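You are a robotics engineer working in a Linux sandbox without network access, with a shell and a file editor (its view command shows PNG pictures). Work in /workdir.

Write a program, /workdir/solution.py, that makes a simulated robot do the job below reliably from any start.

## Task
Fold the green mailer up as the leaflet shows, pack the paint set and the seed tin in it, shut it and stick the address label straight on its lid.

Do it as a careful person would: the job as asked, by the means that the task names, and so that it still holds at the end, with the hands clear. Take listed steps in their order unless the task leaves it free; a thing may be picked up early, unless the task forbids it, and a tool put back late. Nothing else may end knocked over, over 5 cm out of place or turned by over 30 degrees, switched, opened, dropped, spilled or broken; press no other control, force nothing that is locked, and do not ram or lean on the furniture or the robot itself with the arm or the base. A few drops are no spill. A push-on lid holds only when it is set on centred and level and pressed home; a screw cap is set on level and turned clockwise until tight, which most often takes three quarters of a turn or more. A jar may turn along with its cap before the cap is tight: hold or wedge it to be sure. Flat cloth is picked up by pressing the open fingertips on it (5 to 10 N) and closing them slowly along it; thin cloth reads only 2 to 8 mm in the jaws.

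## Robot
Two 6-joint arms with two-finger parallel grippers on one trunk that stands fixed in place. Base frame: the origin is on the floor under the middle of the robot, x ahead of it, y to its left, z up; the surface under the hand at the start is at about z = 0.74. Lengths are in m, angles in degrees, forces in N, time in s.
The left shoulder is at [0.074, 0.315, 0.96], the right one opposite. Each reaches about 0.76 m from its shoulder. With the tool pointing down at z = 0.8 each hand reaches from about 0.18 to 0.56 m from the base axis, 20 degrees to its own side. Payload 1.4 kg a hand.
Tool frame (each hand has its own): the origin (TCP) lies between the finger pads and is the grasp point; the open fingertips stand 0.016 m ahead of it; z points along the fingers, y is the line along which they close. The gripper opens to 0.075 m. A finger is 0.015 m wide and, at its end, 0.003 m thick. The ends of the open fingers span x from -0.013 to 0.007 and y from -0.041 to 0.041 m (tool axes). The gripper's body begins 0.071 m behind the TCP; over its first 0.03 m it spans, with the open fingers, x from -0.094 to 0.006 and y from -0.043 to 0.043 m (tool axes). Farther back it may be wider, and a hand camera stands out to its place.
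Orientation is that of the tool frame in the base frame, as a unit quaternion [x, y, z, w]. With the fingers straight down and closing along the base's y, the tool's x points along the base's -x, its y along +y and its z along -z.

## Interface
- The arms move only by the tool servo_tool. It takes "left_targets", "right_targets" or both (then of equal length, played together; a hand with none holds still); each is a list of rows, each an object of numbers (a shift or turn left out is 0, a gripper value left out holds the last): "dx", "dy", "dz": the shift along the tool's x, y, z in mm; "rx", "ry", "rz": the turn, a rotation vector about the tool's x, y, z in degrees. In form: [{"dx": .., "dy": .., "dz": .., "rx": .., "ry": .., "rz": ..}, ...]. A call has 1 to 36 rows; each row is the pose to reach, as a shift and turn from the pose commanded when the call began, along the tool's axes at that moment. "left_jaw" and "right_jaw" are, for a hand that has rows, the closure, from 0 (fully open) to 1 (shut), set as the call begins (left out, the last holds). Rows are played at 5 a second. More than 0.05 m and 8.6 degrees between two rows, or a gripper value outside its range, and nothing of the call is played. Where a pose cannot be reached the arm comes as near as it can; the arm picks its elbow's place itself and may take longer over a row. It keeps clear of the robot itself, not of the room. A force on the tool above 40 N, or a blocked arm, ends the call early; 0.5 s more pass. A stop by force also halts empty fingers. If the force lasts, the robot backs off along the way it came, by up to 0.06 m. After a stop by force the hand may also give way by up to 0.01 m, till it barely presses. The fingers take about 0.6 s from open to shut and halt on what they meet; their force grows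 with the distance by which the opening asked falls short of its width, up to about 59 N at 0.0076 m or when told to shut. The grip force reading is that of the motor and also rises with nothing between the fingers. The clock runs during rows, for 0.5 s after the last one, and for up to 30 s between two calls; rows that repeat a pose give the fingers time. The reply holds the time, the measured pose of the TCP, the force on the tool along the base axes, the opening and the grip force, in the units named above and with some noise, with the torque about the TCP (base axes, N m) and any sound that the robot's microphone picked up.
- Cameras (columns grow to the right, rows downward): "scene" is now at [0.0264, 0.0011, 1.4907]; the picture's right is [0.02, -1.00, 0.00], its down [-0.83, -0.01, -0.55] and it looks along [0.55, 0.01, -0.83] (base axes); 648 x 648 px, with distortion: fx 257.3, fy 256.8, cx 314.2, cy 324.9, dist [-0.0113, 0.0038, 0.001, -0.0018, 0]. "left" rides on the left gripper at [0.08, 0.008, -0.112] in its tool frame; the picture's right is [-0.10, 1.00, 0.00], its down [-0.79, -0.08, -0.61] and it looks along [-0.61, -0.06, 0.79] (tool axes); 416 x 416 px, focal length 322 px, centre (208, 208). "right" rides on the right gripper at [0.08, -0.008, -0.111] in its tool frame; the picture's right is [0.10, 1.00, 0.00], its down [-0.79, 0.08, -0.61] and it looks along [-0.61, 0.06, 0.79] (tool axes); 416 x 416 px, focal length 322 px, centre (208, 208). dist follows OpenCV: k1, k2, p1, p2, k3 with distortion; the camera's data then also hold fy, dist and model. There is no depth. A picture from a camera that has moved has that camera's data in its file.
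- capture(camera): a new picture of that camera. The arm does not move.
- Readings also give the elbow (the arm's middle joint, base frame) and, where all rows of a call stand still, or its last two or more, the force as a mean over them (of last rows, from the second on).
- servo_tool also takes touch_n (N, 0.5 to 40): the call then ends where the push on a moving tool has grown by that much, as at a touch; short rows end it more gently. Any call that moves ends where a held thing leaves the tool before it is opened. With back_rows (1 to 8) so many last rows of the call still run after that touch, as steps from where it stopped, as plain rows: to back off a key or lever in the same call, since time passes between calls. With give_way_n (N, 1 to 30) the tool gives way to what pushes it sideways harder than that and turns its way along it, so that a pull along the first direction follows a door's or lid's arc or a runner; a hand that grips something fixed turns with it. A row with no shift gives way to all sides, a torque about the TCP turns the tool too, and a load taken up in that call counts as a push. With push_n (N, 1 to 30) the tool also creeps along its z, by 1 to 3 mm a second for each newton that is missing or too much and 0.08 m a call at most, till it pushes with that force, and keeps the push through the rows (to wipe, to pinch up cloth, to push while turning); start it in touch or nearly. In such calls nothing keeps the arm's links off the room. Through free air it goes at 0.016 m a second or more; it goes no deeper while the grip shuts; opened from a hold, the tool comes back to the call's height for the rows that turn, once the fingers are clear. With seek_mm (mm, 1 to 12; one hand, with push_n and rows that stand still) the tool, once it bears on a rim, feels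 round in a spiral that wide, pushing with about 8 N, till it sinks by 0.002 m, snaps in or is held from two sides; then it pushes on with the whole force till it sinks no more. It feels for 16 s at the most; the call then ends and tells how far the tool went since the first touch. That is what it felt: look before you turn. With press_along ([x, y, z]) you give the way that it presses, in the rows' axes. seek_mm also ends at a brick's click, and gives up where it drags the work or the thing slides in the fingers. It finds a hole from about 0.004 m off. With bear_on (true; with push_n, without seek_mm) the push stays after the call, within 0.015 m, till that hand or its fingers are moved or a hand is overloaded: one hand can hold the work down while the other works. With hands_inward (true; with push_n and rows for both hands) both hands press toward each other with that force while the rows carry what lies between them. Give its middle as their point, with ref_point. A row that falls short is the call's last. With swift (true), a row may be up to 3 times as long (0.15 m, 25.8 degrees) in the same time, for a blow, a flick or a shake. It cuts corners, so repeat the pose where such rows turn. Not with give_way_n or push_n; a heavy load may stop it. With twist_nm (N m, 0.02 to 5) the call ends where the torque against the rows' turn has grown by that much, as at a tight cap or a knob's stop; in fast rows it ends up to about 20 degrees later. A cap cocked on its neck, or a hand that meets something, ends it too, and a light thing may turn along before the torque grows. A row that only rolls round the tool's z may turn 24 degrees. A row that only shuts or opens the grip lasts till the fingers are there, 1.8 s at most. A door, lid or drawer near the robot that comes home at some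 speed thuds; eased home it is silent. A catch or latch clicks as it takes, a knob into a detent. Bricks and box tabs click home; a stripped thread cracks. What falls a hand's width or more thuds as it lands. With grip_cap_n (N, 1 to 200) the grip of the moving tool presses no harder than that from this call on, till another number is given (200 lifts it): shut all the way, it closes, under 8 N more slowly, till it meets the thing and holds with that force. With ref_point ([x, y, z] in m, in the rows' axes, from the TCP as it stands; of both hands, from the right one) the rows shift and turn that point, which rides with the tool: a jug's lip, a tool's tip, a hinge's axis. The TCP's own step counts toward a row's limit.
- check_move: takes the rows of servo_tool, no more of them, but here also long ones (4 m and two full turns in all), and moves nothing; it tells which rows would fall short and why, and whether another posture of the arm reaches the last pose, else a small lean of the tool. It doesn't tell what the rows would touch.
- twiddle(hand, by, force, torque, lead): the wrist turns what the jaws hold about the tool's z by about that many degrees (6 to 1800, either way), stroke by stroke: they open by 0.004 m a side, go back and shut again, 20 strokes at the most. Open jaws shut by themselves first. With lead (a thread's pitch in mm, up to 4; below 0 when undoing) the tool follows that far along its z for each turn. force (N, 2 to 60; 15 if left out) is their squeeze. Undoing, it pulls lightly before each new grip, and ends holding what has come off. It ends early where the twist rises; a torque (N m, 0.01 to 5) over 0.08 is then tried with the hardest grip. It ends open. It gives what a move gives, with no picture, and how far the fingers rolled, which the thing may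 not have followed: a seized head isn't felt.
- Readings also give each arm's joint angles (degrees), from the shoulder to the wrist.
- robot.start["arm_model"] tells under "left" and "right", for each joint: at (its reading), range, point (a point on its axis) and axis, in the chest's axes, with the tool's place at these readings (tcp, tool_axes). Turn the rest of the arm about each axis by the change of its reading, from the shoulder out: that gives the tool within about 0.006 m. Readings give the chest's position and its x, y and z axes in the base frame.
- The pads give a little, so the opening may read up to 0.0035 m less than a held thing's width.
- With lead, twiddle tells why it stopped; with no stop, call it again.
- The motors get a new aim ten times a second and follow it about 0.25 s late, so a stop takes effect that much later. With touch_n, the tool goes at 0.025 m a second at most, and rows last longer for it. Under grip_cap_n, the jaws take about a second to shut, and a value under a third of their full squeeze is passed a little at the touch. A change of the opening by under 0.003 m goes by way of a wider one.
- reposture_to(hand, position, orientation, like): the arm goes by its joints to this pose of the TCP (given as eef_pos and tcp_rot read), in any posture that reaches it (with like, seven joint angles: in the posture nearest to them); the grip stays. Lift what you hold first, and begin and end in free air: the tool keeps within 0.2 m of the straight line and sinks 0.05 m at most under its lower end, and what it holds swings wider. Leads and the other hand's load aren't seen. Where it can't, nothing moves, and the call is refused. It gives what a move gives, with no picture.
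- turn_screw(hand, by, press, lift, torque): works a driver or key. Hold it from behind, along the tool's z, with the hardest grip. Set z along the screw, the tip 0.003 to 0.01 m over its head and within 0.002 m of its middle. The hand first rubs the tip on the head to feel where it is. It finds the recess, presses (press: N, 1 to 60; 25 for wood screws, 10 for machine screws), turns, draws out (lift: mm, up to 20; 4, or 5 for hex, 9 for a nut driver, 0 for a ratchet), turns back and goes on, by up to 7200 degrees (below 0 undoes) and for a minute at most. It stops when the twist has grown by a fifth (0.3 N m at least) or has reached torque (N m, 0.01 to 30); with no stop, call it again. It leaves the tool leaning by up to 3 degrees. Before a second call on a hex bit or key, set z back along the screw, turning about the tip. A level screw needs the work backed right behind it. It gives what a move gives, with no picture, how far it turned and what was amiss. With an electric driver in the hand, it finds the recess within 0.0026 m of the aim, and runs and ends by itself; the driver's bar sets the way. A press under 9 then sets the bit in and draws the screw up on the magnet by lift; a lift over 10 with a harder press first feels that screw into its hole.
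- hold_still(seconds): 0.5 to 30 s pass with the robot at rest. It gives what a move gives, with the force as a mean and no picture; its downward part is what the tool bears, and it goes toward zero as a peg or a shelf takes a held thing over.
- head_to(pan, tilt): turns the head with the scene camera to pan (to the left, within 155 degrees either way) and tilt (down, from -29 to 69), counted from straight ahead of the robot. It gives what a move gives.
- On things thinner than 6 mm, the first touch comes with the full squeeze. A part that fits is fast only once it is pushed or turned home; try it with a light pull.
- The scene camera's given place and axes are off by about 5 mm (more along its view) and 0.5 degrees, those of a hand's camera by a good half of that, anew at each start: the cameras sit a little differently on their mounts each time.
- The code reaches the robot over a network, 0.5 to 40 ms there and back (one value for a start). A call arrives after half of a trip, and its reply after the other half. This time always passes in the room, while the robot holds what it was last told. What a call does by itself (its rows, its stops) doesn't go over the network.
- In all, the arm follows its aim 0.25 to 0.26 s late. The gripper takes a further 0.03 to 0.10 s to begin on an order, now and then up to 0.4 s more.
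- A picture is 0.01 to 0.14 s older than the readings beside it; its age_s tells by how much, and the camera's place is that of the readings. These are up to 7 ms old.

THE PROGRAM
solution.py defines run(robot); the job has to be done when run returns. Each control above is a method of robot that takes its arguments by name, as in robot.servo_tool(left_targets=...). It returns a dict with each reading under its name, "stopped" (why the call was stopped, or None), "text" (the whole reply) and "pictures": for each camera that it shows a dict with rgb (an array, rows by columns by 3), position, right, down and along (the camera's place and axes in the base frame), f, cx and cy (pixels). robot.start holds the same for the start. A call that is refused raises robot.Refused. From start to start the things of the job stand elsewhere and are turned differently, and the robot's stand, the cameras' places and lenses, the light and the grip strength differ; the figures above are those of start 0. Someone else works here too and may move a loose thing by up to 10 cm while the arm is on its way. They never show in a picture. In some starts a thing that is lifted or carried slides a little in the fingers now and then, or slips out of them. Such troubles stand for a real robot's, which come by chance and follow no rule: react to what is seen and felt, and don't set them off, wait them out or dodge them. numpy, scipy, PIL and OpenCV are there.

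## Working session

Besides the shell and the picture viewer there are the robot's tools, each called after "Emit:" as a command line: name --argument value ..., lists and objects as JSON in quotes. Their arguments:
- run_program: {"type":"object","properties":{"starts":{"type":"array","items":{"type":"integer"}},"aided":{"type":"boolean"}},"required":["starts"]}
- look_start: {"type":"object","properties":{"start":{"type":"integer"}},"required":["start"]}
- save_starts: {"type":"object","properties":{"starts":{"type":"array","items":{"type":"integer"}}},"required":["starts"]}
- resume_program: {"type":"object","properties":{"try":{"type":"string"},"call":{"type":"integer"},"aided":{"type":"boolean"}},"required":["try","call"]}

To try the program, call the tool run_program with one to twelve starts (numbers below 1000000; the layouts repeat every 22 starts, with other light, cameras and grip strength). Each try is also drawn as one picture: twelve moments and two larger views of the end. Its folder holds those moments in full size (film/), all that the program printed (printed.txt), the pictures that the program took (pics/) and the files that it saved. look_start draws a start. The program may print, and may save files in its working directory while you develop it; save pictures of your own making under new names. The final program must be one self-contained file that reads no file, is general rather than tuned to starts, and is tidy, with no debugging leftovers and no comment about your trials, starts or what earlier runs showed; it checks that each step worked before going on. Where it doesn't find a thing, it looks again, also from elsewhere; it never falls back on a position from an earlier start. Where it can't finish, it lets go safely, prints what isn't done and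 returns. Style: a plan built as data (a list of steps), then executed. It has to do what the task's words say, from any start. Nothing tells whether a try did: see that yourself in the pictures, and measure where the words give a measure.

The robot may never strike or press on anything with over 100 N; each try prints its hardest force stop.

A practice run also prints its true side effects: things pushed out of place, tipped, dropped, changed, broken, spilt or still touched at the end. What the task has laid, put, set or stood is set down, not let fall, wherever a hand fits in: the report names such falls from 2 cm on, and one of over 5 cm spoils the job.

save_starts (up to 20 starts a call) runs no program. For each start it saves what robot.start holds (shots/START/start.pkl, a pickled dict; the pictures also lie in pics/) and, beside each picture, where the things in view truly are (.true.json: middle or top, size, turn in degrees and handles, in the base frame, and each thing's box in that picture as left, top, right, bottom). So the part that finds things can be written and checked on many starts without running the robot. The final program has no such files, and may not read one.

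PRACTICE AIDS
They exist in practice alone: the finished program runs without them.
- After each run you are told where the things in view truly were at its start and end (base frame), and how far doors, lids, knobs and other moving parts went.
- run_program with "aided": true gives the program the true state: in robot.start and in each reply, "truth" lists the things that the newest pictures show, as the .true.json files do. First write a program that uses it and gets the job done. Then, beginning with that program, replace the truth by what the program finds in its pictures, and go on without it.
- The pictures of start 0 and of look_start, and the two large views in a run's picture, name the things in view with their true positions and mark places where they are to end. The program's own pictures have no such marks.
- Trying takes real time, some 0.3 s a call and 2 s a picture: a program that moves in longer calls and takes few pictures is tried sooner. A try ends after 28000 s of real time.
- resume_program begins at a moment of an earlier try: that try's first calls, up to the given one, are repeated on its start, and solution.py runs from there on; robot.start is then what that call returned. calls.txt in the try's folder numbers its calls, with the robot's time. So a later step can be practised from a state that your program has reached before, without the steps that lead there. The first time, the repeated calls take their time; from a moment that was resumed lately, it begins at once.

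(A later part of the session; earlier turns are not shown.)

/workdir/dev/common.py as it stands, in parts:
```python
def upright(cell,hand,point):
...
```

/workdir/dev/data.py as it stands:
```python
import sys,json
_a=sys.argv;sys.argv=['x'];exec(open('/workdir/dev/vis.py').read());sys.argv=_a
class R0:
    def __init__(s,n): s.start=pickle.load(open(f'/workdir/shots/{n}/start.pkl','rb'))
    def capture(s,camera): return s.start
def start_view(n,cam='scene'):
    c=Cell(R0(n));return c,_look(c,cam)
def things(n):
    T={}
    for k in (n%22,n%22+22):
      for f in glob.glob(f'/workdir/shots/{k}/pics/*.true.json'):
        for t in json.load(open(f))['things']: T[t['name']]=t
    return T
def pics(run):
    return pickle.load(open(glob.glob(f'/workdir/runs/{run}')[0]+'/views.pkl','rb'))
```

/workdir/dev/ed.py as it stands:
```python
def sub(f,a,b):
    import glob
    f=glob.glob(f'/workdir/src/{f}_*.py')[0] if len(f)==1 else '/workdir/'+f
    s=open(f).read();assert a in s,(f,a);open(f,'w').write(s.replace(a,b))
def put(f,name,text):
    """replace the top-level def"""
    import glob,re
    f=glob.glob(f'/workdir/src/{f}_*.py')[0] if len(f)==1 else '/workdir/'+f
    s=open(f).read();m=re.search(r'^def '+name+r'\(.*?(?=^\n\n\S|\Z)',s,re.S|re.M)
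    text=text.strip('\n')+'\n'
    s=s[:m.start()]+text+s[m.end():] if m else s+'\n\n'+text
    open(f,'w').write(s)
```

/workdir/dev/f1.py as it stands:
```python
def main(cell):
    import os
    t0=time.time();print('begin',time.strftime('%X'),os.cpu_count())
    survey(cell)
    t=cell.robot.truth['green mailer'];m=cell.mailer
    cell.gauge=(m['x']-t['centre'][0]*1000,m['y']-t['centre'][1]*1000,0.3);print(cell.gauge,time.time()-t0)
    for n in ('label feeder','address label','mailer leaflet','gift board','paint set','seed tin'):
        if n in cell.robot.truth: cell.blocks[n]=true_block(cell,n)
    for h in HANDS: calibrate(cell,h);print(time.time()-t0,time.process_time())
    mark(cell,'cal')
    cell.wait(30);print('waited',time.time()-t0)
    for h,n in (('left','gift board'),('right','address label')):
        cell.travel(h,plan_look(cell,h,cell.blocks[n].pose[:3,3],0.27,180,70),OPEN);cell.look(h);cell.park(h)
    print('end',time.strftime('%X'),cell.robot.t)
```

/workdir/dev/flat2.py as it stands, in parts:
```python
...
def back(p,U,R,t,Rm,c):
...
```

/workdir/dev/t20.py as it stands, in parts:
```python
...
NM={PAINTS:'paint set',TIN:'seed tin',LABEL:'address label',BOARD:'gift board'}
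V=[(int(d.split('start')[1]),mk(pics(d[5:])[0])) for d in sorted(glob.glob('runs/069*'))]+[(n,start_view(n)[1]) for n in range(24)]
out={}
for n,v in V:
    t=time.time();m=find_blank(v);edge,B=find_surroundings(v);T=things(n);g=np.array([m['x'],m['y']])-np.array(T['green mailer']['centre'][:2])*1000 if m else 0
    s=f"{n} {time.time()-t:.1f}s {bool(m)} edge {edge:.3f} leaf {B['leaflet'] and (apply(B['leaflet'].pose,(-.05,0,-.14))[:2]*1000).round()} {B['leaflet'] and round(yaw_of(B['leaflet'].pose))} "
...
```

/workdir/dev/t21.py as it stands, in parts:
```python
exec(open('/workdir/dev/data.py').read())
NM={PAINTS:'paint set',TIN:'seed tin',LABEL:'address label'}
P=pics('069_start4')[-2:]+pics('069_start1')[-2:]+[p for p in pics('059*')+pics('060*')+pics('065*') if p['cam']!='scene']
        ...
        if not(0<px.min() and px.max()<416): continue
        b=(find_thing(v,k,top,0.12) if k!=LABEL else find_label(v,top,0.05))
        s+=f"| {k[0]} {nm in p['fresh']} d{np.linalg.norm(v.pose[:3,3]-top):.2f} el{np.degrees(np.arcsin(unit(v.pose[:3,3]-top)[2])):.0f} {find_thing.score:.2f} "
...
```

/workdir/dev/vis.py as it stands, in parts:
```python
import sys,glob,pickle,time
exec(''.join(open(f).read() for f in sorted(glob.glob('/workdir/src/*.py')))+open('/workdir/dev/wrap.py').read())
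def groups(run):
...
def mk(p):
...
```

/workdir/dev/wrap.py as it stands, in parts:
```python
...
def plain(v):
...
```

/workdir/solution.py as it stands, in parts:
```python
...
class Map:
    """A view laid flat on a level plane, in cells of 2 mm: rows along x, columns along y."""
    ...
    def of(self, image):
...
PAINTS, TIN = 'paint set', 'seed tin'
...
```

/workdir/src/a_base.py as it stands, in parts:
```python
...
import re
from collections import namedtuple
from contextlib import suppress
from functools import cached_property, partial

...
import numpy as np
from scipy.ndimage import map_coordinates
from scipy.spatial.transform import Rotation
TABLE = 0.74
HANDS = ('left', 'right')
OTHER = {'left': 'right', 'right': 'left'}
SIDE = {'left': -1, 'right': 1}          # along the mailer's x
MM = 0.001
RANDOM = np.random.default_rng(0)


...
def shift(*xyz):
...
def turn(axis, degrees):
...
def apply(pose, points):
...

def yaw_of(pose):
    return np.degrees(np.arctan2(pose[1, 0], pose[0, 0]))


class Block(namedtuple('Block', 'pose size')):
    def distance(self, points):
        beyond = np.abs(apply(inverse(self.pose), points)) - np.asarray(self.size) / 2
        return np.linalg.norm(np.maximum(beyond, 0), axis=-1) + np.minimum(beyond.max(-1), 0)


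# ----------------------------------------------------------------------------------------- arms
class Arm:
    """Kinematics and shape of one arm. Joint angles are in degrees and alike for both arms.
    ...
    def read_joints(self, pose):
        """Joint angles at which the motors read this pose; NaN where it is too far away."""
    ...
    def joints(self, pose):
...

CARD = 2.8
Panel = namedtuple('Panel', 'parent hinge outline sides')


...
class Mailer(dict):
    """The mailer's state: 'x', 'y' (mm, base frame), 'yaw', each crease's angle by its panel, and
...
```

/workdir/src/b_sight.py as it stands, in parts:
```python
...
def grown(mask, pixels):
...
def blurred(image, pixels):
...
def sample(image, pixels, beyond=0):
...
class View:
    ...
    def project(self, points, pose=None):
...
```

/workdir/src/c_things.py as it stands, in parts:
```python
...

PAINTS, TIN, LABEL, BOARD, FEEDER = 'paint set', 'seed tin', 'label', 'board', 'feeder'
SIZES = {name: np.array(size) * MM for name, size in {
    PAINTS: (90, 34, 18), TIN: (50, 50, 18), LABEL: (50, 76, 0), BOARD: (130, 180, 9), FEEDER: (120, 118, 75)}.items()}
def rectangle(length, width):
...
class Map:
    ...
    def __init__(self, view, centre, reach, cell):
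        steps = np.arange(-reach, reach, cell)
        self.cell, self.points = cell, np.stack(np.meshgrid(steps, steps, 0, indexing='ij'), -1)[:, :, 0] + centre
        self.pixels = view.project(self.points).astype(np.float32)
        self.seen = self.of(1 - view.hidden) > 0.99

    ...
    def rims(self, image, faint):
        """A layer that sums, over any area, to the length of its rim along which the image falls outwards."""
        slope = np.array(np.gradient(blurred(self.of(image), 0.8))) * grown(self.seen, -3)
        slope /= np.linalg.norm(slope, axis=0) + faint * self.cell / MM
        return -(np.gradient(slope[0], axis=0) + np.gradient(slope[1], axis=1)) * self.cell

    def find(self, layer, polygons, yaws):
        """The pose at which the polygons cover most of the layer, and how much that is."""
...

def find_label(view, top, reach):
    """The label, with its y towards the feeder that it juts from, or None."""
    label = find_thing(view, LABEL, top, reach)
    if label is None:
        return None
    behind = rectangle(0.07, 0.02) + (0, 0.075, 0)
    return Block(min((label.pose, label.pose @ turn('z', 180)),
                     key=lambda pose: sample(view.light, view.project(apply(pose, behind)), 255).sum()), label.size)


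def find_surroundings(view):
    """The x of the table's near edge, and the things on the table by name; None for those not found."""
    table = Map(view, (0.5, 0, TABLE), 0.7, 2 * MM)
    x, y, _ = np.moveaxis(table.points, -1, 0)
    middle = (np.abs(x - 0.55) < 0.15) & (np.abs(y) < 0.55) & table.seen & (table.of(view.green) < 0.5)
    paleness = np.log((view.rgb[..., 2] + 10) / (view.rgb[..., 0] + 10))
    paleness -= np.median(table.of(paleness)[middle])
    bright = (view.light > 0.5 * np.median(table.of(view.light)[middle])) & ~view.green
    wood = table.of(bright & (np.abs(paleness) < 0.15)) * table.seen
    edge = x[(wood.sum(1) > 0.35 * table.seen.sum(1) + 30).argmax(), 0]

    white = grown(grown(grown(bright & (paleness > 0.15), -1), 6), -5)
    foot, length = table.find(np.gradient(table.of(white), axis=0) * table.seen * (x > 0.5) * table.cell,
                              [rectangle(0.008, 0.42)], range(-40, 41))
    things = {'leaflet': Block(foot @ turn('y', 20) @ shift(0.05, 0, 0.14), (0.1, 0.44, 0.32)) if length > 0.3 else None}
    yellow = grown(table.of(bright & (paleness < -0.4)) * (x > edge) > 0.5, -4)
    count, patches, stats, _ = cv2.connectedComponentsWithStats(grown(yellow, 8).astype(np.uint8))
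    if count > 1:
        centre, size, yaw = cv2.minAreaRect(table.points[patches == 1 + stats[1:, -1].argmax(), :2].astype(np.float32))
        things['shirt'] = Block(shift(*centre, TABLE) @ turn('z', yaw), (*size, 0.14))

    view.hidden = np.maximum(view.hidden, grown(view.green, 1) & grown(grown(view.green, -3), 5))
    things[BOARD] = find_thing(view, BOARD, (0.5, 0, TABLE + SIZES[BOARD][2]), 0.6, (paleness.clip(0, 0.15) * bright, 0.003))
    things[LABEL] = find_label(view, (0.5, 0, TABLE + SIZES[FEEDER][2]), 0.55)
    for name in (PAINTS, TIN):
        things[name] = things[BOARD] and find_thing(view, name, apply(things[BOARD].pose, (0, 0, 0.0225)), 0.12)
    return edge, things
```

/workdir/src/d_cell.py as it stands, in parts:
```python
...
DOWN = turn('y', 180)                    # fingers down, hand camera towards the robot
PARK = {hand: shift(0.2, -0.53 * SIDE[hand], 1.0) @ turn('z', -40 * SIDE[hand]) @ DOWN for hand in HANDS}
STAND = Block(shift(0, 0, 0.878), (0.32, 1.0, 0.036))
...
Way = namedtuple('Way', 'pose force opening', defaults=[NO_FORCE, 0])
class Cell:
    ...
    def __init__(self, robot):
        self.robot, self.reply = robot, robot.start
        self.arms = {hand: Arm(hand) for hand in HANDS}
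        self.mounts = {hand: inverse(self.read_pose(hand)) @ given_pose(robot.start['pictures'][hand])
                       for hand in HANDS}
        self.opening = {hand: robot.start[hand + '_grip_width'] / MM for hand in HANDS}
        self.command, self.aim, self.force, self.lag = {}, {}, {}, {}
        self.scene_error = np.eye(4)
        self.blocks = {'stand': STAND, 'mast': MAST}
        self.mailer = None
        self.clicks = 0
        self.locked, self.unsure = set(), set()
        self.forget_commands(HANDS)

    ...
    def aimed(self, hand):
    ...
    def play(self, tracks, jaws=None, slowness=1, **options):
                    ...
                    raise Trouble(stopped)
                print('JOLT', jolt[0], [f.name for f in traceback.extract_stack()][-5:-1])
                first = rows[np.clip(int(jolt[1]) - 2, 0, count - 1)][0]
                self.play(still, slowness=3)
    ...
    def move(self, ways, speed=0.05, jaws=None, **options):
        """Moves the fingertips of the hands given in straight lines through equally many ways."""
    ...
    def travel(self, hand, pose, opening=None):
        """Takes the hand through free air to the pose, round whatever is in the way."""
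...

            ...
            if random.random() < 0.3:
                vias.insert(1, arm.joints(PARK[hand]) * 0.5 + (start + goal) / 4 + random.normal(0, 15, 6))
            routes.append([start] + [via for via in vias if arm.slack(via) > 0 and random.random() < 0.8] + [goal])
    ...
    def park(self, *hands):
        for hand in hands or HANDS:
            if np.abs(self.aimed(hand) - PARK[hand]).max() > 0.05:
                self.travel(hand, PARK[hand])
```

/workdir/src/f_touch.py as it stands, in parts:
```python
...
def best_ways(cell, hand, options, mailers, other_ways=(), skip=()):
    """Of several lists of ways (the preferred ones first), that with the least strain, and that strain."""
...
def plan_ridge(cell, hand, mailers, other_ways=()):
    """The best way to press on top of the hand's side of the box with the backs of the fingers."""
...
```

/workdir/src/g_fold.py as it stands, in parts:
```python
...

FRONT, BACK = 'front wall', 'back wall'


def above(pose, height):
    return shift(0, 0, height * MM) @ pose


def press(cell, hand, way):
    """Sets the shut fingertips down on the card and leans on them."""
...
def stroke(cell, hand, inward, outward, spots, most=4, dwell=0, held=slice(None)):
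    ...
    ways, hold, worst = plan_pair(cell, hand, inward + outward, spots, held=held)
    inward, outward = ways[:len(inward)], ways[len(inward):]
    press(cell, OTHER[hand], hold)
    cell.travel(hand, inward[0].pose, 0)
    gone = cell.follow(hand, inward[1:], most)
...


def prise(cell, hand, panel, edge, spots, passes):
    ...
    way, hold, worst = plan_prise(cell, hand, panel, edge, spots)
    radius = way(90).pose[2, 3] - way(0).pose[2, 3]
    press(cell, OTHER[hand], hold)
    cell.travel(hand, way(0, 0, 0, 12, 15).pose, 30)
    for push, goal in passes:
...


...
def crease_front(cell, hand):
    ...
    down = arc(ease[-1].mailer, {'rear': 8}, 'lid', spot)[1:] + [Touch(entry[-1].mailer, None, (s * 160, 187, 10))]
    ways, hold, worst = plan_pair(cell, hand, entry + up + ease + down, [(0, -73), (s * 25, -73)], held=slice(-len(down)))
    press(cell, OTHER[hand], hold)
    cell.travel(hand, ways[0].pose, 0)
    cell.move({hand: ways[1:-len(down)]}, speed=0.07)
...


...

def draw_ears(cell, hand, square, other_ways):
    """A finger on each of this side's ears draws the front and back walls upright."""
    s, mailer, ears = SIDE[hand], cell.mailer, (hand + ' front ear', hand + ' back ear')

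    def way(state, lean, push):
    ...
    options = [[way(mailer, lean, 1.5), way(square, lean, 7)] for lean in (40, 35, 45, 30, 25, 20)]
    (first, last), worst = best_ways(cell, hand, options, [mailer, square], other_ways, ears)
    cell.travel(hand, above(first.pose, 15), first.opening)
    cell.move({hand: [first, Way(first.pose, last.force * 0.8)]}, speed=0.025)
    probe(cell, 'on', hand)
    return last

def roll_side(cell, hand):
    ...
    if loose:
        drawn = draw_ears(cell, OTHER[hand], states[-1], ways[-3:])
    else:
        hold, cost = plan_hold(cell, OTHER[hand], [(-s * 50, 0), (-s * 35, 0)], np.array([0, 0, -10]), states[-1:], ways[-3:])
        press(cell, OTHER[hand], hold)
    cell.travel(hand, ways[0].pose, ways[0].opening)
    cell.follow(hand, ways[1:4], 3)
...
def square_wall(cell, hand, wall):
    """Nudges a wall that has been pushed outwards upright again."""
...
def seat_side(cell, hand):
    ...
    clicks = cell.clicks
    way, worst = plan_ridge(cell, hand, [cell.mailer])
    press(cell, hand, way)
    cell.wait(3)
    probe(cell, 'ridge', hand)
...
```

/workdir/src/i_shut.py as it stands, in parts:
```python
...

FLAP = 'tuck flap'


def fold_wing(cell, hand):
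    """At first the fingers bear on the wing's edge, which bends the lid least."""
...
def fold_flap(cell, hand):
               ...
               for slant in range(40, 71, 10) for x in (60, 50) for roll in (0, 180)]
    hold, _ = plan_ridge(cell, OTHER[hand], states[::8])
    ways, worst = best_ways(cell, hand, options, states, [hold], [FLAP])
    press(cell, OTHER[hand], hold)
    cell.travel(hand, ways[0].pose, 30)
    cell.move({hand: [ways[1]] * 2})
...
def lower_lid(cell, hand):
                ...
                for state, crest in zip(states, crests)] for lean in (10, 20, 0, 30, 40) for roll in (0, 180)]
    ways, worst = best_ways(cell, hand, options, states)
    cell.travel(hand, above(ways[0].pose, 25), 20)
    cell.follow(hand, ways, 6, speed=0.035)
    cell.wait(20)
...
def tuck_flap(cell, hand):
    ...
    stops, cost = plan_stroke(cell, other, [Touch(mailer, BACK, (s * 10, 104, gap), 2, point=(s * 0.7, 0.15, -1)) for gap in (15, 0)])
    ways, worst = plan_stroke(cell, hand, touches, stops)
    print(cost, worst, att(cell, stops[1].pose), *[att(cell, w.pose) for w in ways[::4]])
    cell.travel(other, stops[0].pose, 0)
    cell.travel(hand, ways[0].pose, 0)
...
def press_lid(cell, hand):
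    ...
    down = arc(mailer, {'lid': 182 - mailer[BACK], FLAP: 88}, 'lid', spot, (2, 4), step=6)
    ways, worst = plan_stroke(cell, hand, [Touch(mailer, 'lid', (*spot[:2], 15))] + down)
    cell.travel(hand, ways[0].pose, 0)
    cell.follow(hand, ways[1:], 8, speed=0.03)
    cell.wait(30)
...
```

```bash
cd /workdir && python3 - <<'E'
import sys;sys.path.insert(0,'dev')
from ed import *
sub('c','''        slope = np.array(np.gradient(blurred(self.of(image), 0.8))) * grown(self.seen, -3)
        slope /= np.linalg.norm(slope, axis=0) + faint * self.cell / MM
''','''        disc = cv2.getStructuringElement(cv2.MORPH_ELLIPSE, (2 * round(8 * MM / self.cell) + 1,) * 2)
        unprinted = cv2.morphologyEx(self.of(image), cv2.MORPH_CLOSE, disc)
        slope = np.array(np.gradient(blurred(unprinted, 1.2 * MM / self.cell), self.cell / MM)) * grown(self.seen, -2)
        slope /= np.sqrt((slope ** 2).sum(0) + faint ** 2)
''')
put('c','find_thing','''
def find_thing(view, name, top, reach, image=None):
    """The thing whose pale top lies within reach of the point `top` and at its height, or None."""
    size = SIZES[name]
    outline = apply(turn('z', np.arange(0, 360, 10)), (23.5 * MM, 0, 0)) if name == TIN else rectangle(*size[:2])
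    if image is None:
        red, _, blue = np.moveaxis(view.rgb, -1, 0)
        image = np.log(np.clip(2 * blue - red, 0, red) + 60)
    pose = shift(top)
    for cell, span, yaws in ((1.5 * MM, reach, range(0, 180, 4)), (0.5 * MM, 8 * MM, np.arange(-4, 4.1, 0.5))):
        flat = Map(view, pose[:3, 3], span + np.linalg.norm(size) / 2, cell)
        pose, rim = flat.find(flat.rims(image, 0.025 if view.joints is None else 0.05), [outline],
                              [0] if name == TIN else yaw_of(pose) + np.array(yaws))
    find_thing.score = rim / cv2.arcLength(outline[:, :2].astype(np.float32), True)
    if rim < 0.3 * cv2.arcLength(outline[:, :2].astype(np.float32), True):
        return None
    return Block(pose @ shift(0, 0, -size[2] / 2), size)
''')
sub('c',"(paleness.clip(0, 0.15) * bright, 0.003))","5 * paleness.clip(0.02, 0.15) * bright)")
E
python3 dev/t20.py | cut -d'|' -f2- | sed 's/\[ *[0-9]*\. .*//' | head -30; python3 dev/t21.py | sed 's/ True//g;s/| l d0.[35].*//' | awk 'NR<26 || /el4[5-9]|el5|l d/'
```

```text
 p 0.51 [ 9 90]-89| s 0.48 [-2  1]| l 0.93 [-2 -7]0| b 0.91 [-4 -1]0 
 p 0.79 [ 2 -1]-1| s 0.85 [ 0 -2]| l 0.90 [-1  0]0| b 0.96  
 p 0.82 [-2  4]-1| s 0.80 [-3  4]| l 0.94 | b 0.95  
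 p 0.87 [-1  2]0| s 0.91 [-2  1]| l 0.91 [-1 -2]0| b 0.97  
 p 0.60 [2 3]0| s 0.67 [0 2]| l 0.95 [2 2]0| b 0.92  
 p 0.78 [-3  7]0| s 0.82 [-3  6]| l 0.93 [-2  2]0| b 0.94 [-3  7]0 
 p 0.56 [ 39 -96]-88| s 0.58 [-16 -66]| l 0.52 [291 477]-98| b 0.93  
 p 0.59 [  62 -611]10| s 0.44 [  15 -707]| l 0.93 [-4 -6]0| b 0.61 [  61 -677]-80 
 p 0.46 [ 204 -171]44| s 0.42 [ 135 -259]| l 0.53 [-385 -117]-132| b 0.43  
 p 0.76 [5 4]0| s 0.79 [5 5]| l 0.62 [112 714]-26| b 0.94  None
 p 0.52 [-81 -74]-88| s 0.51 [-57 -14]| l 0.49 [-282  648]-172| b 0.52 [-3 11]0 
 p 0.58 [  53 -579]-2| s 0.45 [  17 -685]| l 0.96 [1 3]0| b 0.49 [  81 -649]88 
 p 0.47 [-481   19]60| s 0.48 [-588   38]| l 0.56 [-354  -14]58| b 0.37  None
 p 0.60 | s 0.55 [ -2 -61]| l 0.57 | b 0.47  
 p 0.68 [ 0 -8]-0| s 0.69 [-1 -7]| l 0.57 [-10 706]-121| b 0.95 [-1 -7]0 
 p 0.60 [17 -8]1| s 0.58 [-60  -3]| l 0.51 [ 67 637]-130| b 0.83  
 p 0.79 [-1  2]-1| s 0.86 [-3  2]| l 0.65 [-5  2]-1| b 0.97  
 p 0.81 [-10   5]-1| s 0.78 [-11   4]| l 0.54 | b 0.95  
 p 0.50 [594 115]54| s 0.44 [537 214]| l 0.54 [-433   42]-159| b 0.49  None
 p 0.86 [-1 -7]1| s 0.89 [-3 -8]| l 0.94 [-1  3]0| b 0.91 [-1 -7]0 
 p 0.54 [-102   71]-1| s 0.89 [-6 -2]| l 0.57 [-360  -24]-134| b 0.53 [-6 -3]0 None
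 p 0.60 [-86 -90]-90| s 0.44 [-23 -68]| l 0.56 [-305  665]150| b 0.50  None
 p 0.92 [1 3]0| s 0.61 [ 20 103]| l 0.96 [2 0]0| b 0.77 [0 3]0 
 p 0.45 | s 0.46 [-467  -85]| l 0.56 [-381 -112]-139| b 0.48  None
 p 0.73 [ 2 -3]-0| s 0.78 [ 1 -4]| l 0.95 [ 2 -2]0| b 0.95 [ 1 -4]-0 
 p 0.86 [-1  8]0| s 0.90 [-2  6]| l 0.57 [-290   27]-140| b 0.97  None
 p 0.60 [  15 -107]-89| s 0.46 [-61  -5]| l 0.53 [-315  733]150| b 0.67 [4 3]0 None
 p 0.61 [ -58 -102]-89| s 0.50 [-57 -36]| l 0.59 [-365   28]-154| b 0.93  None
 p 0.67 [ 2 -4]0| s 0.64 [ 0 -4]| l 0.95 [-3  5]0| b 0.95  
 p 0.47 [-4 -2]2| s 0.41 [-41 -83]| l 0.58 [-335  613]11| b 0.45 [-4  1]0 None
90 left | p d0.25 el59 0.54 [-4  1] -1.5| s d0.25 el58 0.93 [-2  1] 17.0
95 right | l d0.27 el65 0.86 [-2  9] 1.0
90 left | p d0.24 el68 0.76 [0 4] 0.0| s d0.25 el64 0.49 [-3  4] 40.0
95 right | l d0.26 el65 0.84 [0 3] -0.0
902 left | p d0.19 el23 0.70 [-8  4] 0.5| s d0.17 el25 0.93 [-9  4] -6.0
907 left | p d0.18 el8 0.58 [-8  4] 0.5| s d0.16 el9 0.46 [ 7 89] -6.0
912 left | s d0.16 el9 0.34 [ -23 -108] 15.0
917 left | s d0.16 el9 0.27 
929 left | s d0.46 el49 0.90 [-9  8] 14.0
930 right | s d0.41 el51 0.29 
933 left | p d0.20 el35 0.50 [-8  7] 2.5
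938 left | p d0.18 el20 0.64 [-7  6] 1.0
943 left | s d0.23 el37 0.51 [-9  3] 14.0
948 left | s d0.20 el18 0.20 
958 left | s d0.46 el49 0.93 [-9  8] 21.0
959 right | s d0.41 el52 0.34 [-8 10] 21.0
987 left | s d0.24 el37 0.24 
997 left | s d0.46 el49 0.95 [-10   8] 24.0
998 right | s d0.41 el52 0.22 
1032 right | s d0.19 el41 0.34 [-11   1] 24.0
1044 left | s d0.45 el49 0.93 [-8  9] 33.0
1045 right | s d0.41 el52 0.46 [-7  8] 33.0
933 left | p d0.20 el35 0.50 [-28  79] 0.0
935 left | p d0.19 el34 0.52 [-8  7] 1.5
936 left | p d0.19 el34 0.52 [-8  7] 1.5
963 right | p d0.46 el44 0.70 [-7  7] 0.0| s d0.41 el51 0.46 [-43  83] 16.0
965 right | p d0.46 el44 0.70 [-7  8] 0.5| s d0.41 el51 0.47 [-43  84] 16.0
969 left | p d0.41 el57 0.36 [-59 -82] -90.0| s d0.46 el49 0.92 [-10   9] 16.0
970 right | p d0.46 el44 0.86 [-7  8] 0.5| s d0.41 el51 0.48 [-15  82] 16.0
982 left | p d0.25 el46 0.29 
985 left | p d0.26 el47 0.45 [-11   4] 1.0| s d0.32 el37 0.29 
988 left | p d0.26 el47 0.46 [-11   4] 0.0| s d0.32 el37 0.27 
991 left | p d0.26 el48 0.42 [-10   5] 0.0| s d0.32 el37 0.28 
994 left | p d0.26 el49 0.30 [-11   1] 7.5| s d0.31 el38 0.29 
997 left | p d0.25 el51 0.43 [-10   2] 3.0| s d0.31 el40 0.34 [-45  84] 16.0
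1000 left | p d0.25 el53 0.58 [-10   3] 0.0| s d0.30 el41 0.34 [-65  91] 16.0
1003 left | p d0.24 el55 0.57 [-9  4] 0.5| s d0.30 el43 0.35 [-45  77] 16.0
1006 left | p d0.23 el54 0.35 [ 136 -126] -45.0| s d0.28 el42 0.26 
1009 left | p d0.22 el56 0.42 [-9  3] 2.0| s d0.27 el43 0.29 
1012 left | p d0.22 el58 0.35 [-9  3] 3.5| s d0.26 el44 0.33 [-5 83] 16.0
1014 left | p d0.22 el58 0.30 | s d0.26 el44 0.34 [ 1 84] 16.0
1024 left | p d0.41 el56 0.47 [-56 -55] 89.0| s d0.46 el48 0.94 [-11   8] 16.0
1025 right | p d0.46 el45 0.91 [-6  7] 0.5| s d0.41 el51 0.50 [-6 80] 16.0
1083 left | p d0.41 el56 0.48 [-59 -53] -90.0| s d0.46 el49 0.86 [-10   7] 20.0
1084 right | p d0.46 el45 0.90 [-6  8] 1.0| s d0.41 el52 0.52 [-38  87] 20.0
1264 right | l d0.20 el54 0.64 [-2  4] -0.0
1267 right | l d0.20 el26 0.76 [-2  6] 1.5
1270 right | l d0.20 el28 0.70 [-1  8] 1.5
1275 right | l d0.22 el39 0.82 [-4  4] 0.5
```

```bash
cd /workdir && python3 - <<'E'
import sys;sys.path.insert(0,'dev')
from ed import *
sub('c',"self.seen = self.of(1 - view.hidden) > 0.99","self.seen = self.of(np.ones(view.shape)) > 0.99")
sub('c',"    view.hidden = np.maximum(view.hidden, grown(view.green, 1) & grown(grown(view.green, -3), 5))\n","")
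E
python3 dev/t20.py | sed 's/\[ *[0-9]*\. -.*//' | head -6; python3 dev/t21.py | sed 's/ True//g;s/| l d0.[35].*//' | awk 'NR<14 || NR>22&&NR<28 || /el5[0-4]|l d/'
```

```text
1 3.4s True edge 0.246 leaf [754.  82.] 2 | p 0.51 [ 9 90]-89| s 0.48 [-2  1]| l 0.93 [-2 -7]0| b 0.91 [-4 -1]0 
10 3.3s True edge 0.190 leaf 
11 3.4s True edge 0.280 leaf [794.   4.] -10 | p 0.82 [-2  4]-1| s 0.80 [-3  4]| l 0.94 | b 0.95  
19 3.4s True edge 0.188 leaf 
2 3.3s True edge 0.296 leaf [822.  66.] 9 | p 0.60 [2 3]0| s 0.67 [0 2]| l 0.95 [2 2]0| b 0.92  
4 3.6s True edge 0.190 leaf [714.  56.] 6 | p 0.78 [-3  7]0| s 0.82 [-3  6]| l 0.93 [-2  2]0| b 0.94 [-3  7]0 
90 left | p d0.25 el59 0.94 [-3  1] 0.5| s d0.25 el58 0.93 [-2  1] 17.0
95 right | l d0.27 el65 0.86 [-2  9] 1.0
90 left | p d0.24 el68 0.76 [0 4] 0.0| s d0.25 el64 0.73 [-1  4] 40.0
95 right | l d0.26 el65 0.84 [0 3] -0.0
902 left | p d0.19 el23 0.70 [-8  4] 0.5| s d0.17 el25 0.93 [-9  4] -6.0
907 left | p d0.18 el8 0.58 [-8  4] 0.5| s d0.16 el9 0.87 [-8  5] -6.0
912 left | s d0.16 el9 0.77 [-14   4] 15.0
917 left | s d0.16 el9 0.27 
929 left | s d0.46 el49 0.90 [-9  8] 14.0
930 right | s d0.41 el51 0.79 [-7  7] 14.0
933 left | p d0.20 el35 0.88 [-7  6] 0.0
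938 left | p d0.18 el20 0.87 [-7  6] 1.0
943 left | s d0.23 el37 0.90 [-8  5] 14.0
959 right | s d0.41 el52 0.86 [-6  7] 21.0
998 right | s d0.41 el52 0.88 [-6  6] 24.0
1045 right | s d0.41 el52 0.80 [-8  9] 33.0
933 left | p d0.20 el35 0.89 [-7  5] 0.0
935 left | p d0.19 el34 0.89 [-7  6] 0.0
936 left | p d0.19 el34 0.89 [-7  6] 0.0
940 left | p d0.18 el37 0.87 [-7  4] 0.0
946 left | p d0.15 el22 0.56 [45 13] 4.0
963 right | p d0.46 el44 0.86 [-7  7] 0.5| s d0.41 el51 0.86 [-6  7] 16.0
965 right | p d0.46 el44 0.86 [-7  8] 0.5| s d0.41 el51 0.86 [-6  7] 16.0
970 right | p d0.46 el44 0.86 [-7  8] 0.5| s d0.41 el51 0.86 [-6  7] 16.0
997 left | p d0.25 el51 0.50 [-10   3] 1.0| s d0.31 el40 0.45 [-9  6] 16.0
1000 left | p d0.25 el53 0.68 [-10   3] 0.0| s d0.30 el41 0.48 [-9  6] 16.0
1006 left | p d0.23 el54 0.57 [-8  4] 0.5| s d0.28 el42 0.46 [-8  5] 16.0
1025 right | p d0.46 el45 0.91 [-6  7] 0.5| s d0.41 el51 0.87 [-6  6] 16.0
1084 right | p d0.46 el45 0.90 [-6  8] 1.0| s d0.41 el52 0.80 [-7  7] 20.0
1264 right | l d0.20 el54 0.88 [-2  4] 0.5
1267 right | l d0.20 el26 0.88 [-1  5] 1.5
1270 right | l d0.20 el28 0.84 [-1  8] 1.5
1275 right | l d0.22 el39 0.87 [-4  4] 0.5
```

```bash
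cd /workdir && python3 - <<'E'
import sys;sys.path.insert(0,'dev')
from ed import *
sub('c',"np.log(np.clip(2 * blue - red, 0, red) + 60)","np.log(np.minimum(blue ** 3 / (red + 1) ** 2, blue) + 40)")
E
python3 dev/t20.py | cut -d'|' -f2- | sed 's/\[ *[0-9]*\. -.*//' | head -6; python3 dev/t21.py | sed 's/ True//g;s/| l d0.[35].*//' | awk 'NR<14 || NR>22&&NR<28 || /el5[0-7]|l d/'
```

```text
 p 0.63 [-3 -1]0| s 0.64 [-2  1]| l 0.92 [-2 -7]0| b 0.91 [-4 -1]0 
 p 0.84 [ 1 -2]-2| s 0.90 [ 0 -2]| l 0.91 [-1  0]0| b 0.96  
 p 0.88 [-2  4]-1| s 0.87 [-3  4]| l 0.93 | b 0.95  
 p 0.90 [-1  2]0| s 0.94 [-2  1]| l 0.91 [-1 -2]0| b 0.97  
 p 0.69 [2 3]2| s 0.82 [-1  2]| l 0.95 [2 2]0| b 0.92  
 p 0.85 [-3  7]1| s 0.89 [-3  6]| l 0.93 [-2  2]0| b 0.94 [-3  7]0 
90 left | p d0.25 el59 0.96 [-3  1] 0.5| s d0.25 el58 0.95 [-2  1] 17.0
95 right | l d0.27 el65 0.87 [-2  9] 0.5
90 left | p d0.24 el68 0.81 [0 4] 0.0| s d0.25 el64 0.83 [-1  4] 40.0
95 right | l d0.26 el65 0.83 [0 3] -0.0
902 left | p d0.19 el23 0.70 [-8  4] 0.5| s d0.17 el25 0.95 [-9  4] -6.0
907 left | p d0.18 el8 0.59 [-8  4] 0.5| s d0.16 el9 0.87 [-8  5] -6.0
912 left | s d0.16 el9 0.77 [-14   4] 15.0
917 left | s d0.16 el9 0.26 
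929 left | s d0.46 el49 0.90 [-10   8] 14.0
930 right | s d0.41 el51 0.80 [-7  7] 14.0
933 left | p d0.20 el35 0.90 [-7  6] 0.0
938 left | p d0.18 el20 0.88 [-7  6] 1.0
943 left | s d0.23 el37 0.89 [-9  5] 14.0
959 right | s d0.41 el52 0.87 [-6  7] 21.0
998 right | s d0.41 el52 0.89 [-6  6] 24.0
1045 right | s d0.41 el52 0.81 [-8  9] 33.0
933 left | p d0.20 el35 0.90 [-7  6] 0.0
935 left | p d0.19 el34 0.90 [-7  6] 0.0
936 left | p d0.19 el34 0.90 [-7  6] 0.0
940 left | p d0.18 el37 0.88 [-7  4] 0.0
946 left | p d0.15 el22 0.58 [45 13] 3.5
963 right | p d0.46 el44 0.86 [-7  7] 0.5| s d0.41 el51 0.87 [-6  7] 16.0
965 right | p d0.46 el44 0.87 [-7  8] 1.0| s d0.41 el51 0.87 [-6  7] 16.0
969 left | p d0.41 el57 0.60 [-19   8] -0.5| s d0.46 el49 0.93 [-10   9] 16.0
970 right | p d0.46 el44 0.86 [-7  8] 0.5| s d0.41 el51 0.87 [-6  7] 16.0
997 left | p d0.25 el51 0.50 [-10   4] 0.5| s d0.31 el40 0.46 [-10   6] 16.0
1000 left | p d0.25 el53 0.58 [-10   4] 0.5| s d0.30 el41 0.48 [-9  6] 16.0
1003 left | p d0.24 el55 0.57 [-9  4] 0.5| s d0.30 el43 0.51 [-9  5] 16.0
1006 left | p d0.23 el54 0.52 [-8  4] 0.5| s d0.28 el42 0.48 [-8  6] 16.0
1009 left | p d0.22 el56 0.48 [-9  4] 0.0| s d0.27 el43 0.45 [-9  7] 16.0
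1024 left | p d0.41 el56 0.75 [-10   7] 0.5| s d0.46 el48 0.94 [-11   8] 16.0
1025 right | p d0.46 el45 0.93 [-6  7] 0.5| s d0.41 el51 0.88 [-6  6] 16.0
1083 left | p d0.41 el56 0.52 [-17   7] 0.5| s d0.46 el49 0.82 [-10   7] 20.0
1084 right | p d0.46 el45 0.91 [-6  7] 1.0| s d0.41 el52 0.80 [-7  7] 20.0
1264 right | l d0.20 el54 0.89 [-2  4] 0.5
1267 right | l d0.20 el26 0.89 [-1  5] 1.5
1270 right | l d0.20 el28 0.85 [-1  8] 1.5
1275 right | l d0.22 el39 0.87 [-4  4] 1.0
```

```bash
cd /workdir && cp -r src src_v1 && python3 - <<'E'
import sys,re;sys.path.insert(0,'dev')
from ed import *
# ---- things
sub('c','''    find_thing.score = rim / cv2.arcLength(outline[:, :2].astype(np.float32), True)
    if rim < 0.3 *''','''    if rim < (0.62 if name in GIFTS else 0.72) *''')
sub('c',"SIZES = {","GIFTS = (TIN, PAINTS)\nSIZES = {")
sub('c','''    things[BOARD] = find_thing(view, BOARD, (0.5, 0, TABLE + SIZES[BOARD][2]), 0.6, 5 * paleness.clip(0.02, 0.15) * bright)
    things[LABEL] = find_label(view, (0.5, 0, TABLE + SIZES[FEEDER][2]), 0.55)
    for name in (PAINTS, TIN):
        things[name] = things[BOARD] and find_thing(view, name, apply(things[BOARD].pose, (0, 0, 0.0225)), 0.12)
    return edge, things''','''    things[BOARD] = find_thing(view, BOARD, (0.5, 0, TABLE + SIZES[BOARD][2]), 0.6, 5 * paleness.clip(0.02, 0.15) * bright)
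    for name in GIFTS:
        things[name] = things[BOARD] and find_thing(view, name, things[BOARD].top + SIZES[name] * UP, 0.16)
    things.update(find_label(view, (0.5, 0, TABLE + SIZES[FEEDER][2]), 0.55))
    return edge, {name: thing for name, thing in things.items() if thing}''')
sub('c',"and the things on the table by name; None for those not found.","and the things found on the table, by name.")
put('c','find_label','''
def find_label(view, top, reach):
    """The label and the feeder that it juts from, by name, with their y towards the feeder's back."""
    label = find_thing(view, LABEL, top, reach)
    if label is None:
        return {}
    behind = rectangle(0.07, 0.02) + (0, 0.075, 0)
    pose = min((label.pose, label.pose @ turn('z', 180)),
               key=lambda pose: sample(view.light, view.project(apply(pose, behind)), 255).sum())
    return {LABEL: Block(pose, label.size), FEEDER: Block(pose @ shift(0, 0.046, -0.0375), SIZES[FEEDER])}
''')
sub('a','''class Block(namedtuple('Block', 'pose size')):
''','''class Block(namedtuple('Block', 'pose size')):
    @property
    def top(self):
        return self.pose[:3, 3] + self.size[2] / 2 * UP

''')
sub('a',"MM = 0.001\n","MM = 0.001\nUP = np.array([0, 0, 1.0])\n")
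sub('a',"from collections import namedtuple\nfrom contextlib import suppress\n","from collections import Counter, namedtuple\nfrom contextlib import suppress\nfrom copy import copy\n")
sub('a',"import map_coordinates","import grey_erosion, map_coordinates, uniform_filter1d")
# ---- cell
sub('d',"PARK = {hand: shift(0.2, -0.53 * SIDE[hand], 1.0) @ turn('z', -40 * SIDE[hand]) @ DOWN for hand in HANDS}",
"PARK = {hand: np.array([-56 * SIDE[hand], 8, 92, 78, 0, -15 * SIDE[hand]], float) for hand in HANDS}")
sub('d',"arm.joints(PARK[hand]) * 0.5","PARK[hand] / 2")
sub('d','''            if np.abs(self.aimed(hand) - PARK[hand]).max() > 0.05:
                self.travel(hand, PARK[hand])''','''            if np.abs(self.aim[hand] - PARK[hand]).max() > 5:
                self.travel(hand, self.arms[hand].pose(PARK[hand]))''')
sub('d',"        for hand in hands or HANDS:","        for hand in sorted(hands or HANDS, key=lambda hand: -self.aimed(hand)[2, 3]):")
sub('d',"                print('JOLT', jolt[0], [f.name for f in traceback.extract_stack()][-5:-1])\n","")
sub('d','''        self.mailer = None
        self.clicks = 0
        self.locked, self.unsure = set(), set()
''','''        self.mailer = self.table_edge = None
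        self.clicks = 0
        self.locked = set()              # creases that are held and mostly hidden
        self.unsure = set()              # hands whose last command is not known exactly
        self.taken_from = {}             # where a hand took what it carries
''')
import glob
for f in glob.glob('src/*.py'):
    s=open(f).read()
    s=re.sub(r'^ *(probe|peek|told_best|print)\(.*\n','',s,flags=re.M);open(f,'w').write(s)
# ---- folding as generators
s=open('src/g_fold.py').read()
s=re.sub(r'def square_wall.*?\n\n\n','',s,flags=re.S)
s=re.sub(r'^    cell\.mailer(\[.*\] = \d+|\.update\(.*\))\n','',s,flags=re.M)
def gen(s):
    def f(m): return '    yield from '+m[1]+''.join('\n'+' '*11+l for l in m[2].split('\n')[1:])
    return re.sub(r'^    ((?:stroke|prise)\(cell.*)((?:\n {8,}.*)*)',f,s,flags=re.M)
s=gen(s)
s=s.replace("    inward, outward = ways[:len(inward)], ways[len(inward):]\n","    inward, outward = ways[:len(inward)], ways[len(inward):]\n    yield worst\n")
s=s.replace("    radius = way(90).pose[2, 3] - way(0).pose[2, 3]\n","    radius = way(90).pose[2, 3] - way(0).pose[2, 3]\n    yield worst\n")
s=s.replace("held=slice(-len(down)))\n","held=slice(-len(down)))\n    yield worst\n")
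s=s.replace('''def draw_ears(cell, hand, square, other_ways):
    """A finger on each of this side's ears draws the front and back walls upright."""''','''def plan_drawing(cell, hand, square, other_ways):
    """The ways on which a finger on each of this side's ears draws the front and back walls upright."""''')
s=s.replace('''    (first, last), worst = best_ways(cell, hand, options, [mailer, square], other_ways, ears)
    cell.travel(hand, above(first.pose, 15), first.opening)
    cell.move({hand: [first, Way(first.pose, last.force * 0.8)]}, speed=0.025)
    return last
''','''    return best_ways(cell, hand, options, [mailer, square], other_ways, ears)
''')
s=s.replace('''        drawn = draw_ears(cell, OTHER[hand], states[-1], ways[-3:])
''','''        (spread, drawn), cost = plan_drawing(cell, OTHER[hand], states[-1], ways[-3:])
        yield max(worst, cost)
        cell.travel(OTHER[hand], above(spread.pose, 15), spread.opening)
        cell.move({OTHER[hand]: [spread, Way(spread.pose, drawn.force * 0.8)]}, speed=0.025)
''')
s=s.replace("states[-1:], ways[-3:])\n","states[-1:], ways[-3:])\n        yield max(worst, cost)\n")
s=s.replace("    way, worst = plan_ridge(cell, hand, [cell.mailer])\n","    way, worst = plan_ridge(cell, hand, [cell.mailer])\n    yield worst\n")
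s=s.replace('''FRONT, BACK = 'front wall', 'back wall'


def above(pose, height):
    return shift(0, 0, height * MM) @ pose


''','''# An action is a generator. It plans and yields the plan's strain; only when resumed does it move.

''')
open('src/g_fold.py','w').write(s)
sub('a','def yaw_of(pose):','def above(pose, millimetres):\n    return shift(0, 0, millimetres * MM) @ pose\n\n\ndef yaw_of(pose):')
sub('a',"CARD = 2.8\n","CARD = 2.8\nFRONT, BACK, FLAP = 'front wall', 'back wall', 'tuck flap'\n")
s=open('src/i_shut.py').read()
s=re.sub(r'^    cell\.mailer(\[.*\] = \d+|\.update\(.*\))\n','',s,flags=re.M)
s=gen(s).replace("FLAP = 'tuck flap'\n\n\n","")
s=s.replace("    hold, _ = plan_ridge","    hold, cost = plan_ridge").replace("states, [hold], [FLAP])\n","states, [hold], [FLAP])\n    yield max(worst, cost)\n")
s=s.replace("options, states)\n","options, states)\n    yield worst\n").replace("touches, stops)\n","touches, stops)\n    yield max(worst, cost)\n").replace("15))] + down)\n","15))] + down)\n    yield worst\n")
open('src/i_shut.py','w').write(s)
E
python3 - <<'E'
exec(open('/workdir/src/a_base.py').read())
for h in HANDS: print(Arm(h).read_joints(shift(0.2, -0.53 * SIDE[h], 1.0) @ turn('z', -40 * SIDE[h]) @ turn('y',180)))
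E
grep -n "yield" src/*.py | wc -l; grep -n "cell.mailer\[.*=\|mailer.update" src/*.py
```

```text
[5.60775078e+01 8.66244836e+00 9.07074739e+01 8.06300778e+01
 1.94318969e-15 1.60775078e+01]
[-5.60775078e+01  8.66244836e+00  9.07074739e+01  8.06300778e+01
 -1.94318969e-15 -1.60775078e+01]
19
src/g_fold.py:210:        cell.mailer.update(zip(side_panels(hand), (90, 84, 96, 90, 90)))
```

```bash
cd /workdir && cat > dev/layouts.py <<'E'
exec(open('/workdir/dev/data.py').read())
import inspect
src=open('/workdir/src/c_things.py').read().replace('length > 0.3','length > 0.1');exec(src)
L={}
extra={int(d.split('start')[1]):mk(pics(d[5:])[0]) for d in sorted(glob.glob('runs/069*'))}
for n in range(22):
    T=things(n);v=extra.get(n) or start_view(n+22*(n==0))[1];edge,B=find_surroundings(v)
    if n==11: T['address label']=dict(centre=[.471,-.363,.815],yaw=-80)
    P=lambda t:shift(t['centre'])@turn('z',t['yaw'])
    tin=P(T['seed tin']);board=tin@shift(0,0.042,-0.0135);paints=tin@shift(0,0.09,0)
    if 'paint set' in T and np.linalg.norm(paints[:3,3]-T['paint set']['centre'])>0.01: print('odd',n)
    label=P(T['address label']) if 'address label' in T else P(T['label feeder'])@shift(0,-0.045,0.0375)
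    lf=B.get('leaflet');foot=apply(lf.pose,(-.05,0,-.14)) if lf else None
    if lf is None or abs(foot[0]-edge-0.515)>0.04: foot=np.array([edge+0.51,(board[1,3]+label[1,3])/2,TABLE]);lf=Block(shift(foot)@turn('y',20)@shift(.05,0,.14),(0.1,0.44,0.32))
    m=T['green mailer']
    L[n]=dict(edge=edge,mailer=Mailer(x=m['centre'][0]*1000,y=m['centre'][1]*1000,yaw=m['yaw']),blocks={'leaflet':lf,TIN:Block(tin,SIZES[TIN]),PAINTS:Block(paints,SIZES[PAINTS]),BOARD:Block(board,SIZES[BOARD]),LABEL:Block(label,SIZES[LABEL]),FEEDER:Block(label@shift(0,.046,-.0375),SIZES[FEEDER])})
    print(n,round(edge,2),(foot[:2]*1000).round(),'board',(board[:2,3]*1000).round(),round(yaw_of(board)),'label',(label[:2,3]*1000).round(),round(yaw_of(label)))
open('/workdir/dev/layouts.txt','w').write(repr(plain(L)))
E
python3 dev/layouts.py
```

```text
0 0.24 [760.  34.] board [668. 446.] 64 label [ 431. -278.] -86
1 0.25 [754.  82.] board [436. 398.] 140 label [ 437. -235.] -120
2 0.3 [822.  66.] board [625. 475.] 150 label [ 481. -246.] -82
3 0.26 [742.  24.] board [566. 346.] 162 label [ 450. -347.] -81
4 0.19 [714.  56.] board [371. 490.] -17 label [ 391. -255.] -100
5 0.24 [766.  28.] board [399. 363.] 173 label [ 418. -260.] -98
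6 -0.2 [312.   8.] board [626. 365.] 86 label [ 456. -348.] -99
7 0.07 [582.  89.] board [665. 437.] 70 label [ 478. -259.] -108
8 0.1 [612.  58.] board [524. 410.] 47 label [ 460. -293.] -103
9 0.06 [570. 165.] board [553. 535.] -41 label [ 438. -205.] -89
10 0.19 [694. -82.] board [549. 190.] -95 label [ 379. -408.] -80
11 0.28 [794.   4.] board [678. 388.] -86 label [ 471. -363.] -80
12 -0.11 [400. -61.] board [520. 293.] 38 label [ 543. -415.] -82
13 0.24 [754.  72.] board [425. 417.] -180 label [ 414. -292.] -100
14 0.08 [586.  28.] board [415. 403.] -142 label [ 447. -346.] -87
15 0.08 [590.  76.] board [387. 442.] -75 label [ 405. -289.] -69
16 0.29 [786.  68.] board [464. 400.] 6 label [ 467. -293.] -100
17 0.09 [604.  97.] board [569. 454.] -148 label [ 476. -260.] -81
18 0.2 [708. 126.] board [445. 506.] 122 label [ 395. -237.] -90
19 0.19 [704. -46.] board [552. 318.] -50 label [ 389. -390.] -83
20 0.07 [578.   9.] board [398. 365.] 39 label [ 419. -347.] -79
21 -0.14 [370. -65.] board [641. 264.] 2 label [ 459. -394.] -72
```

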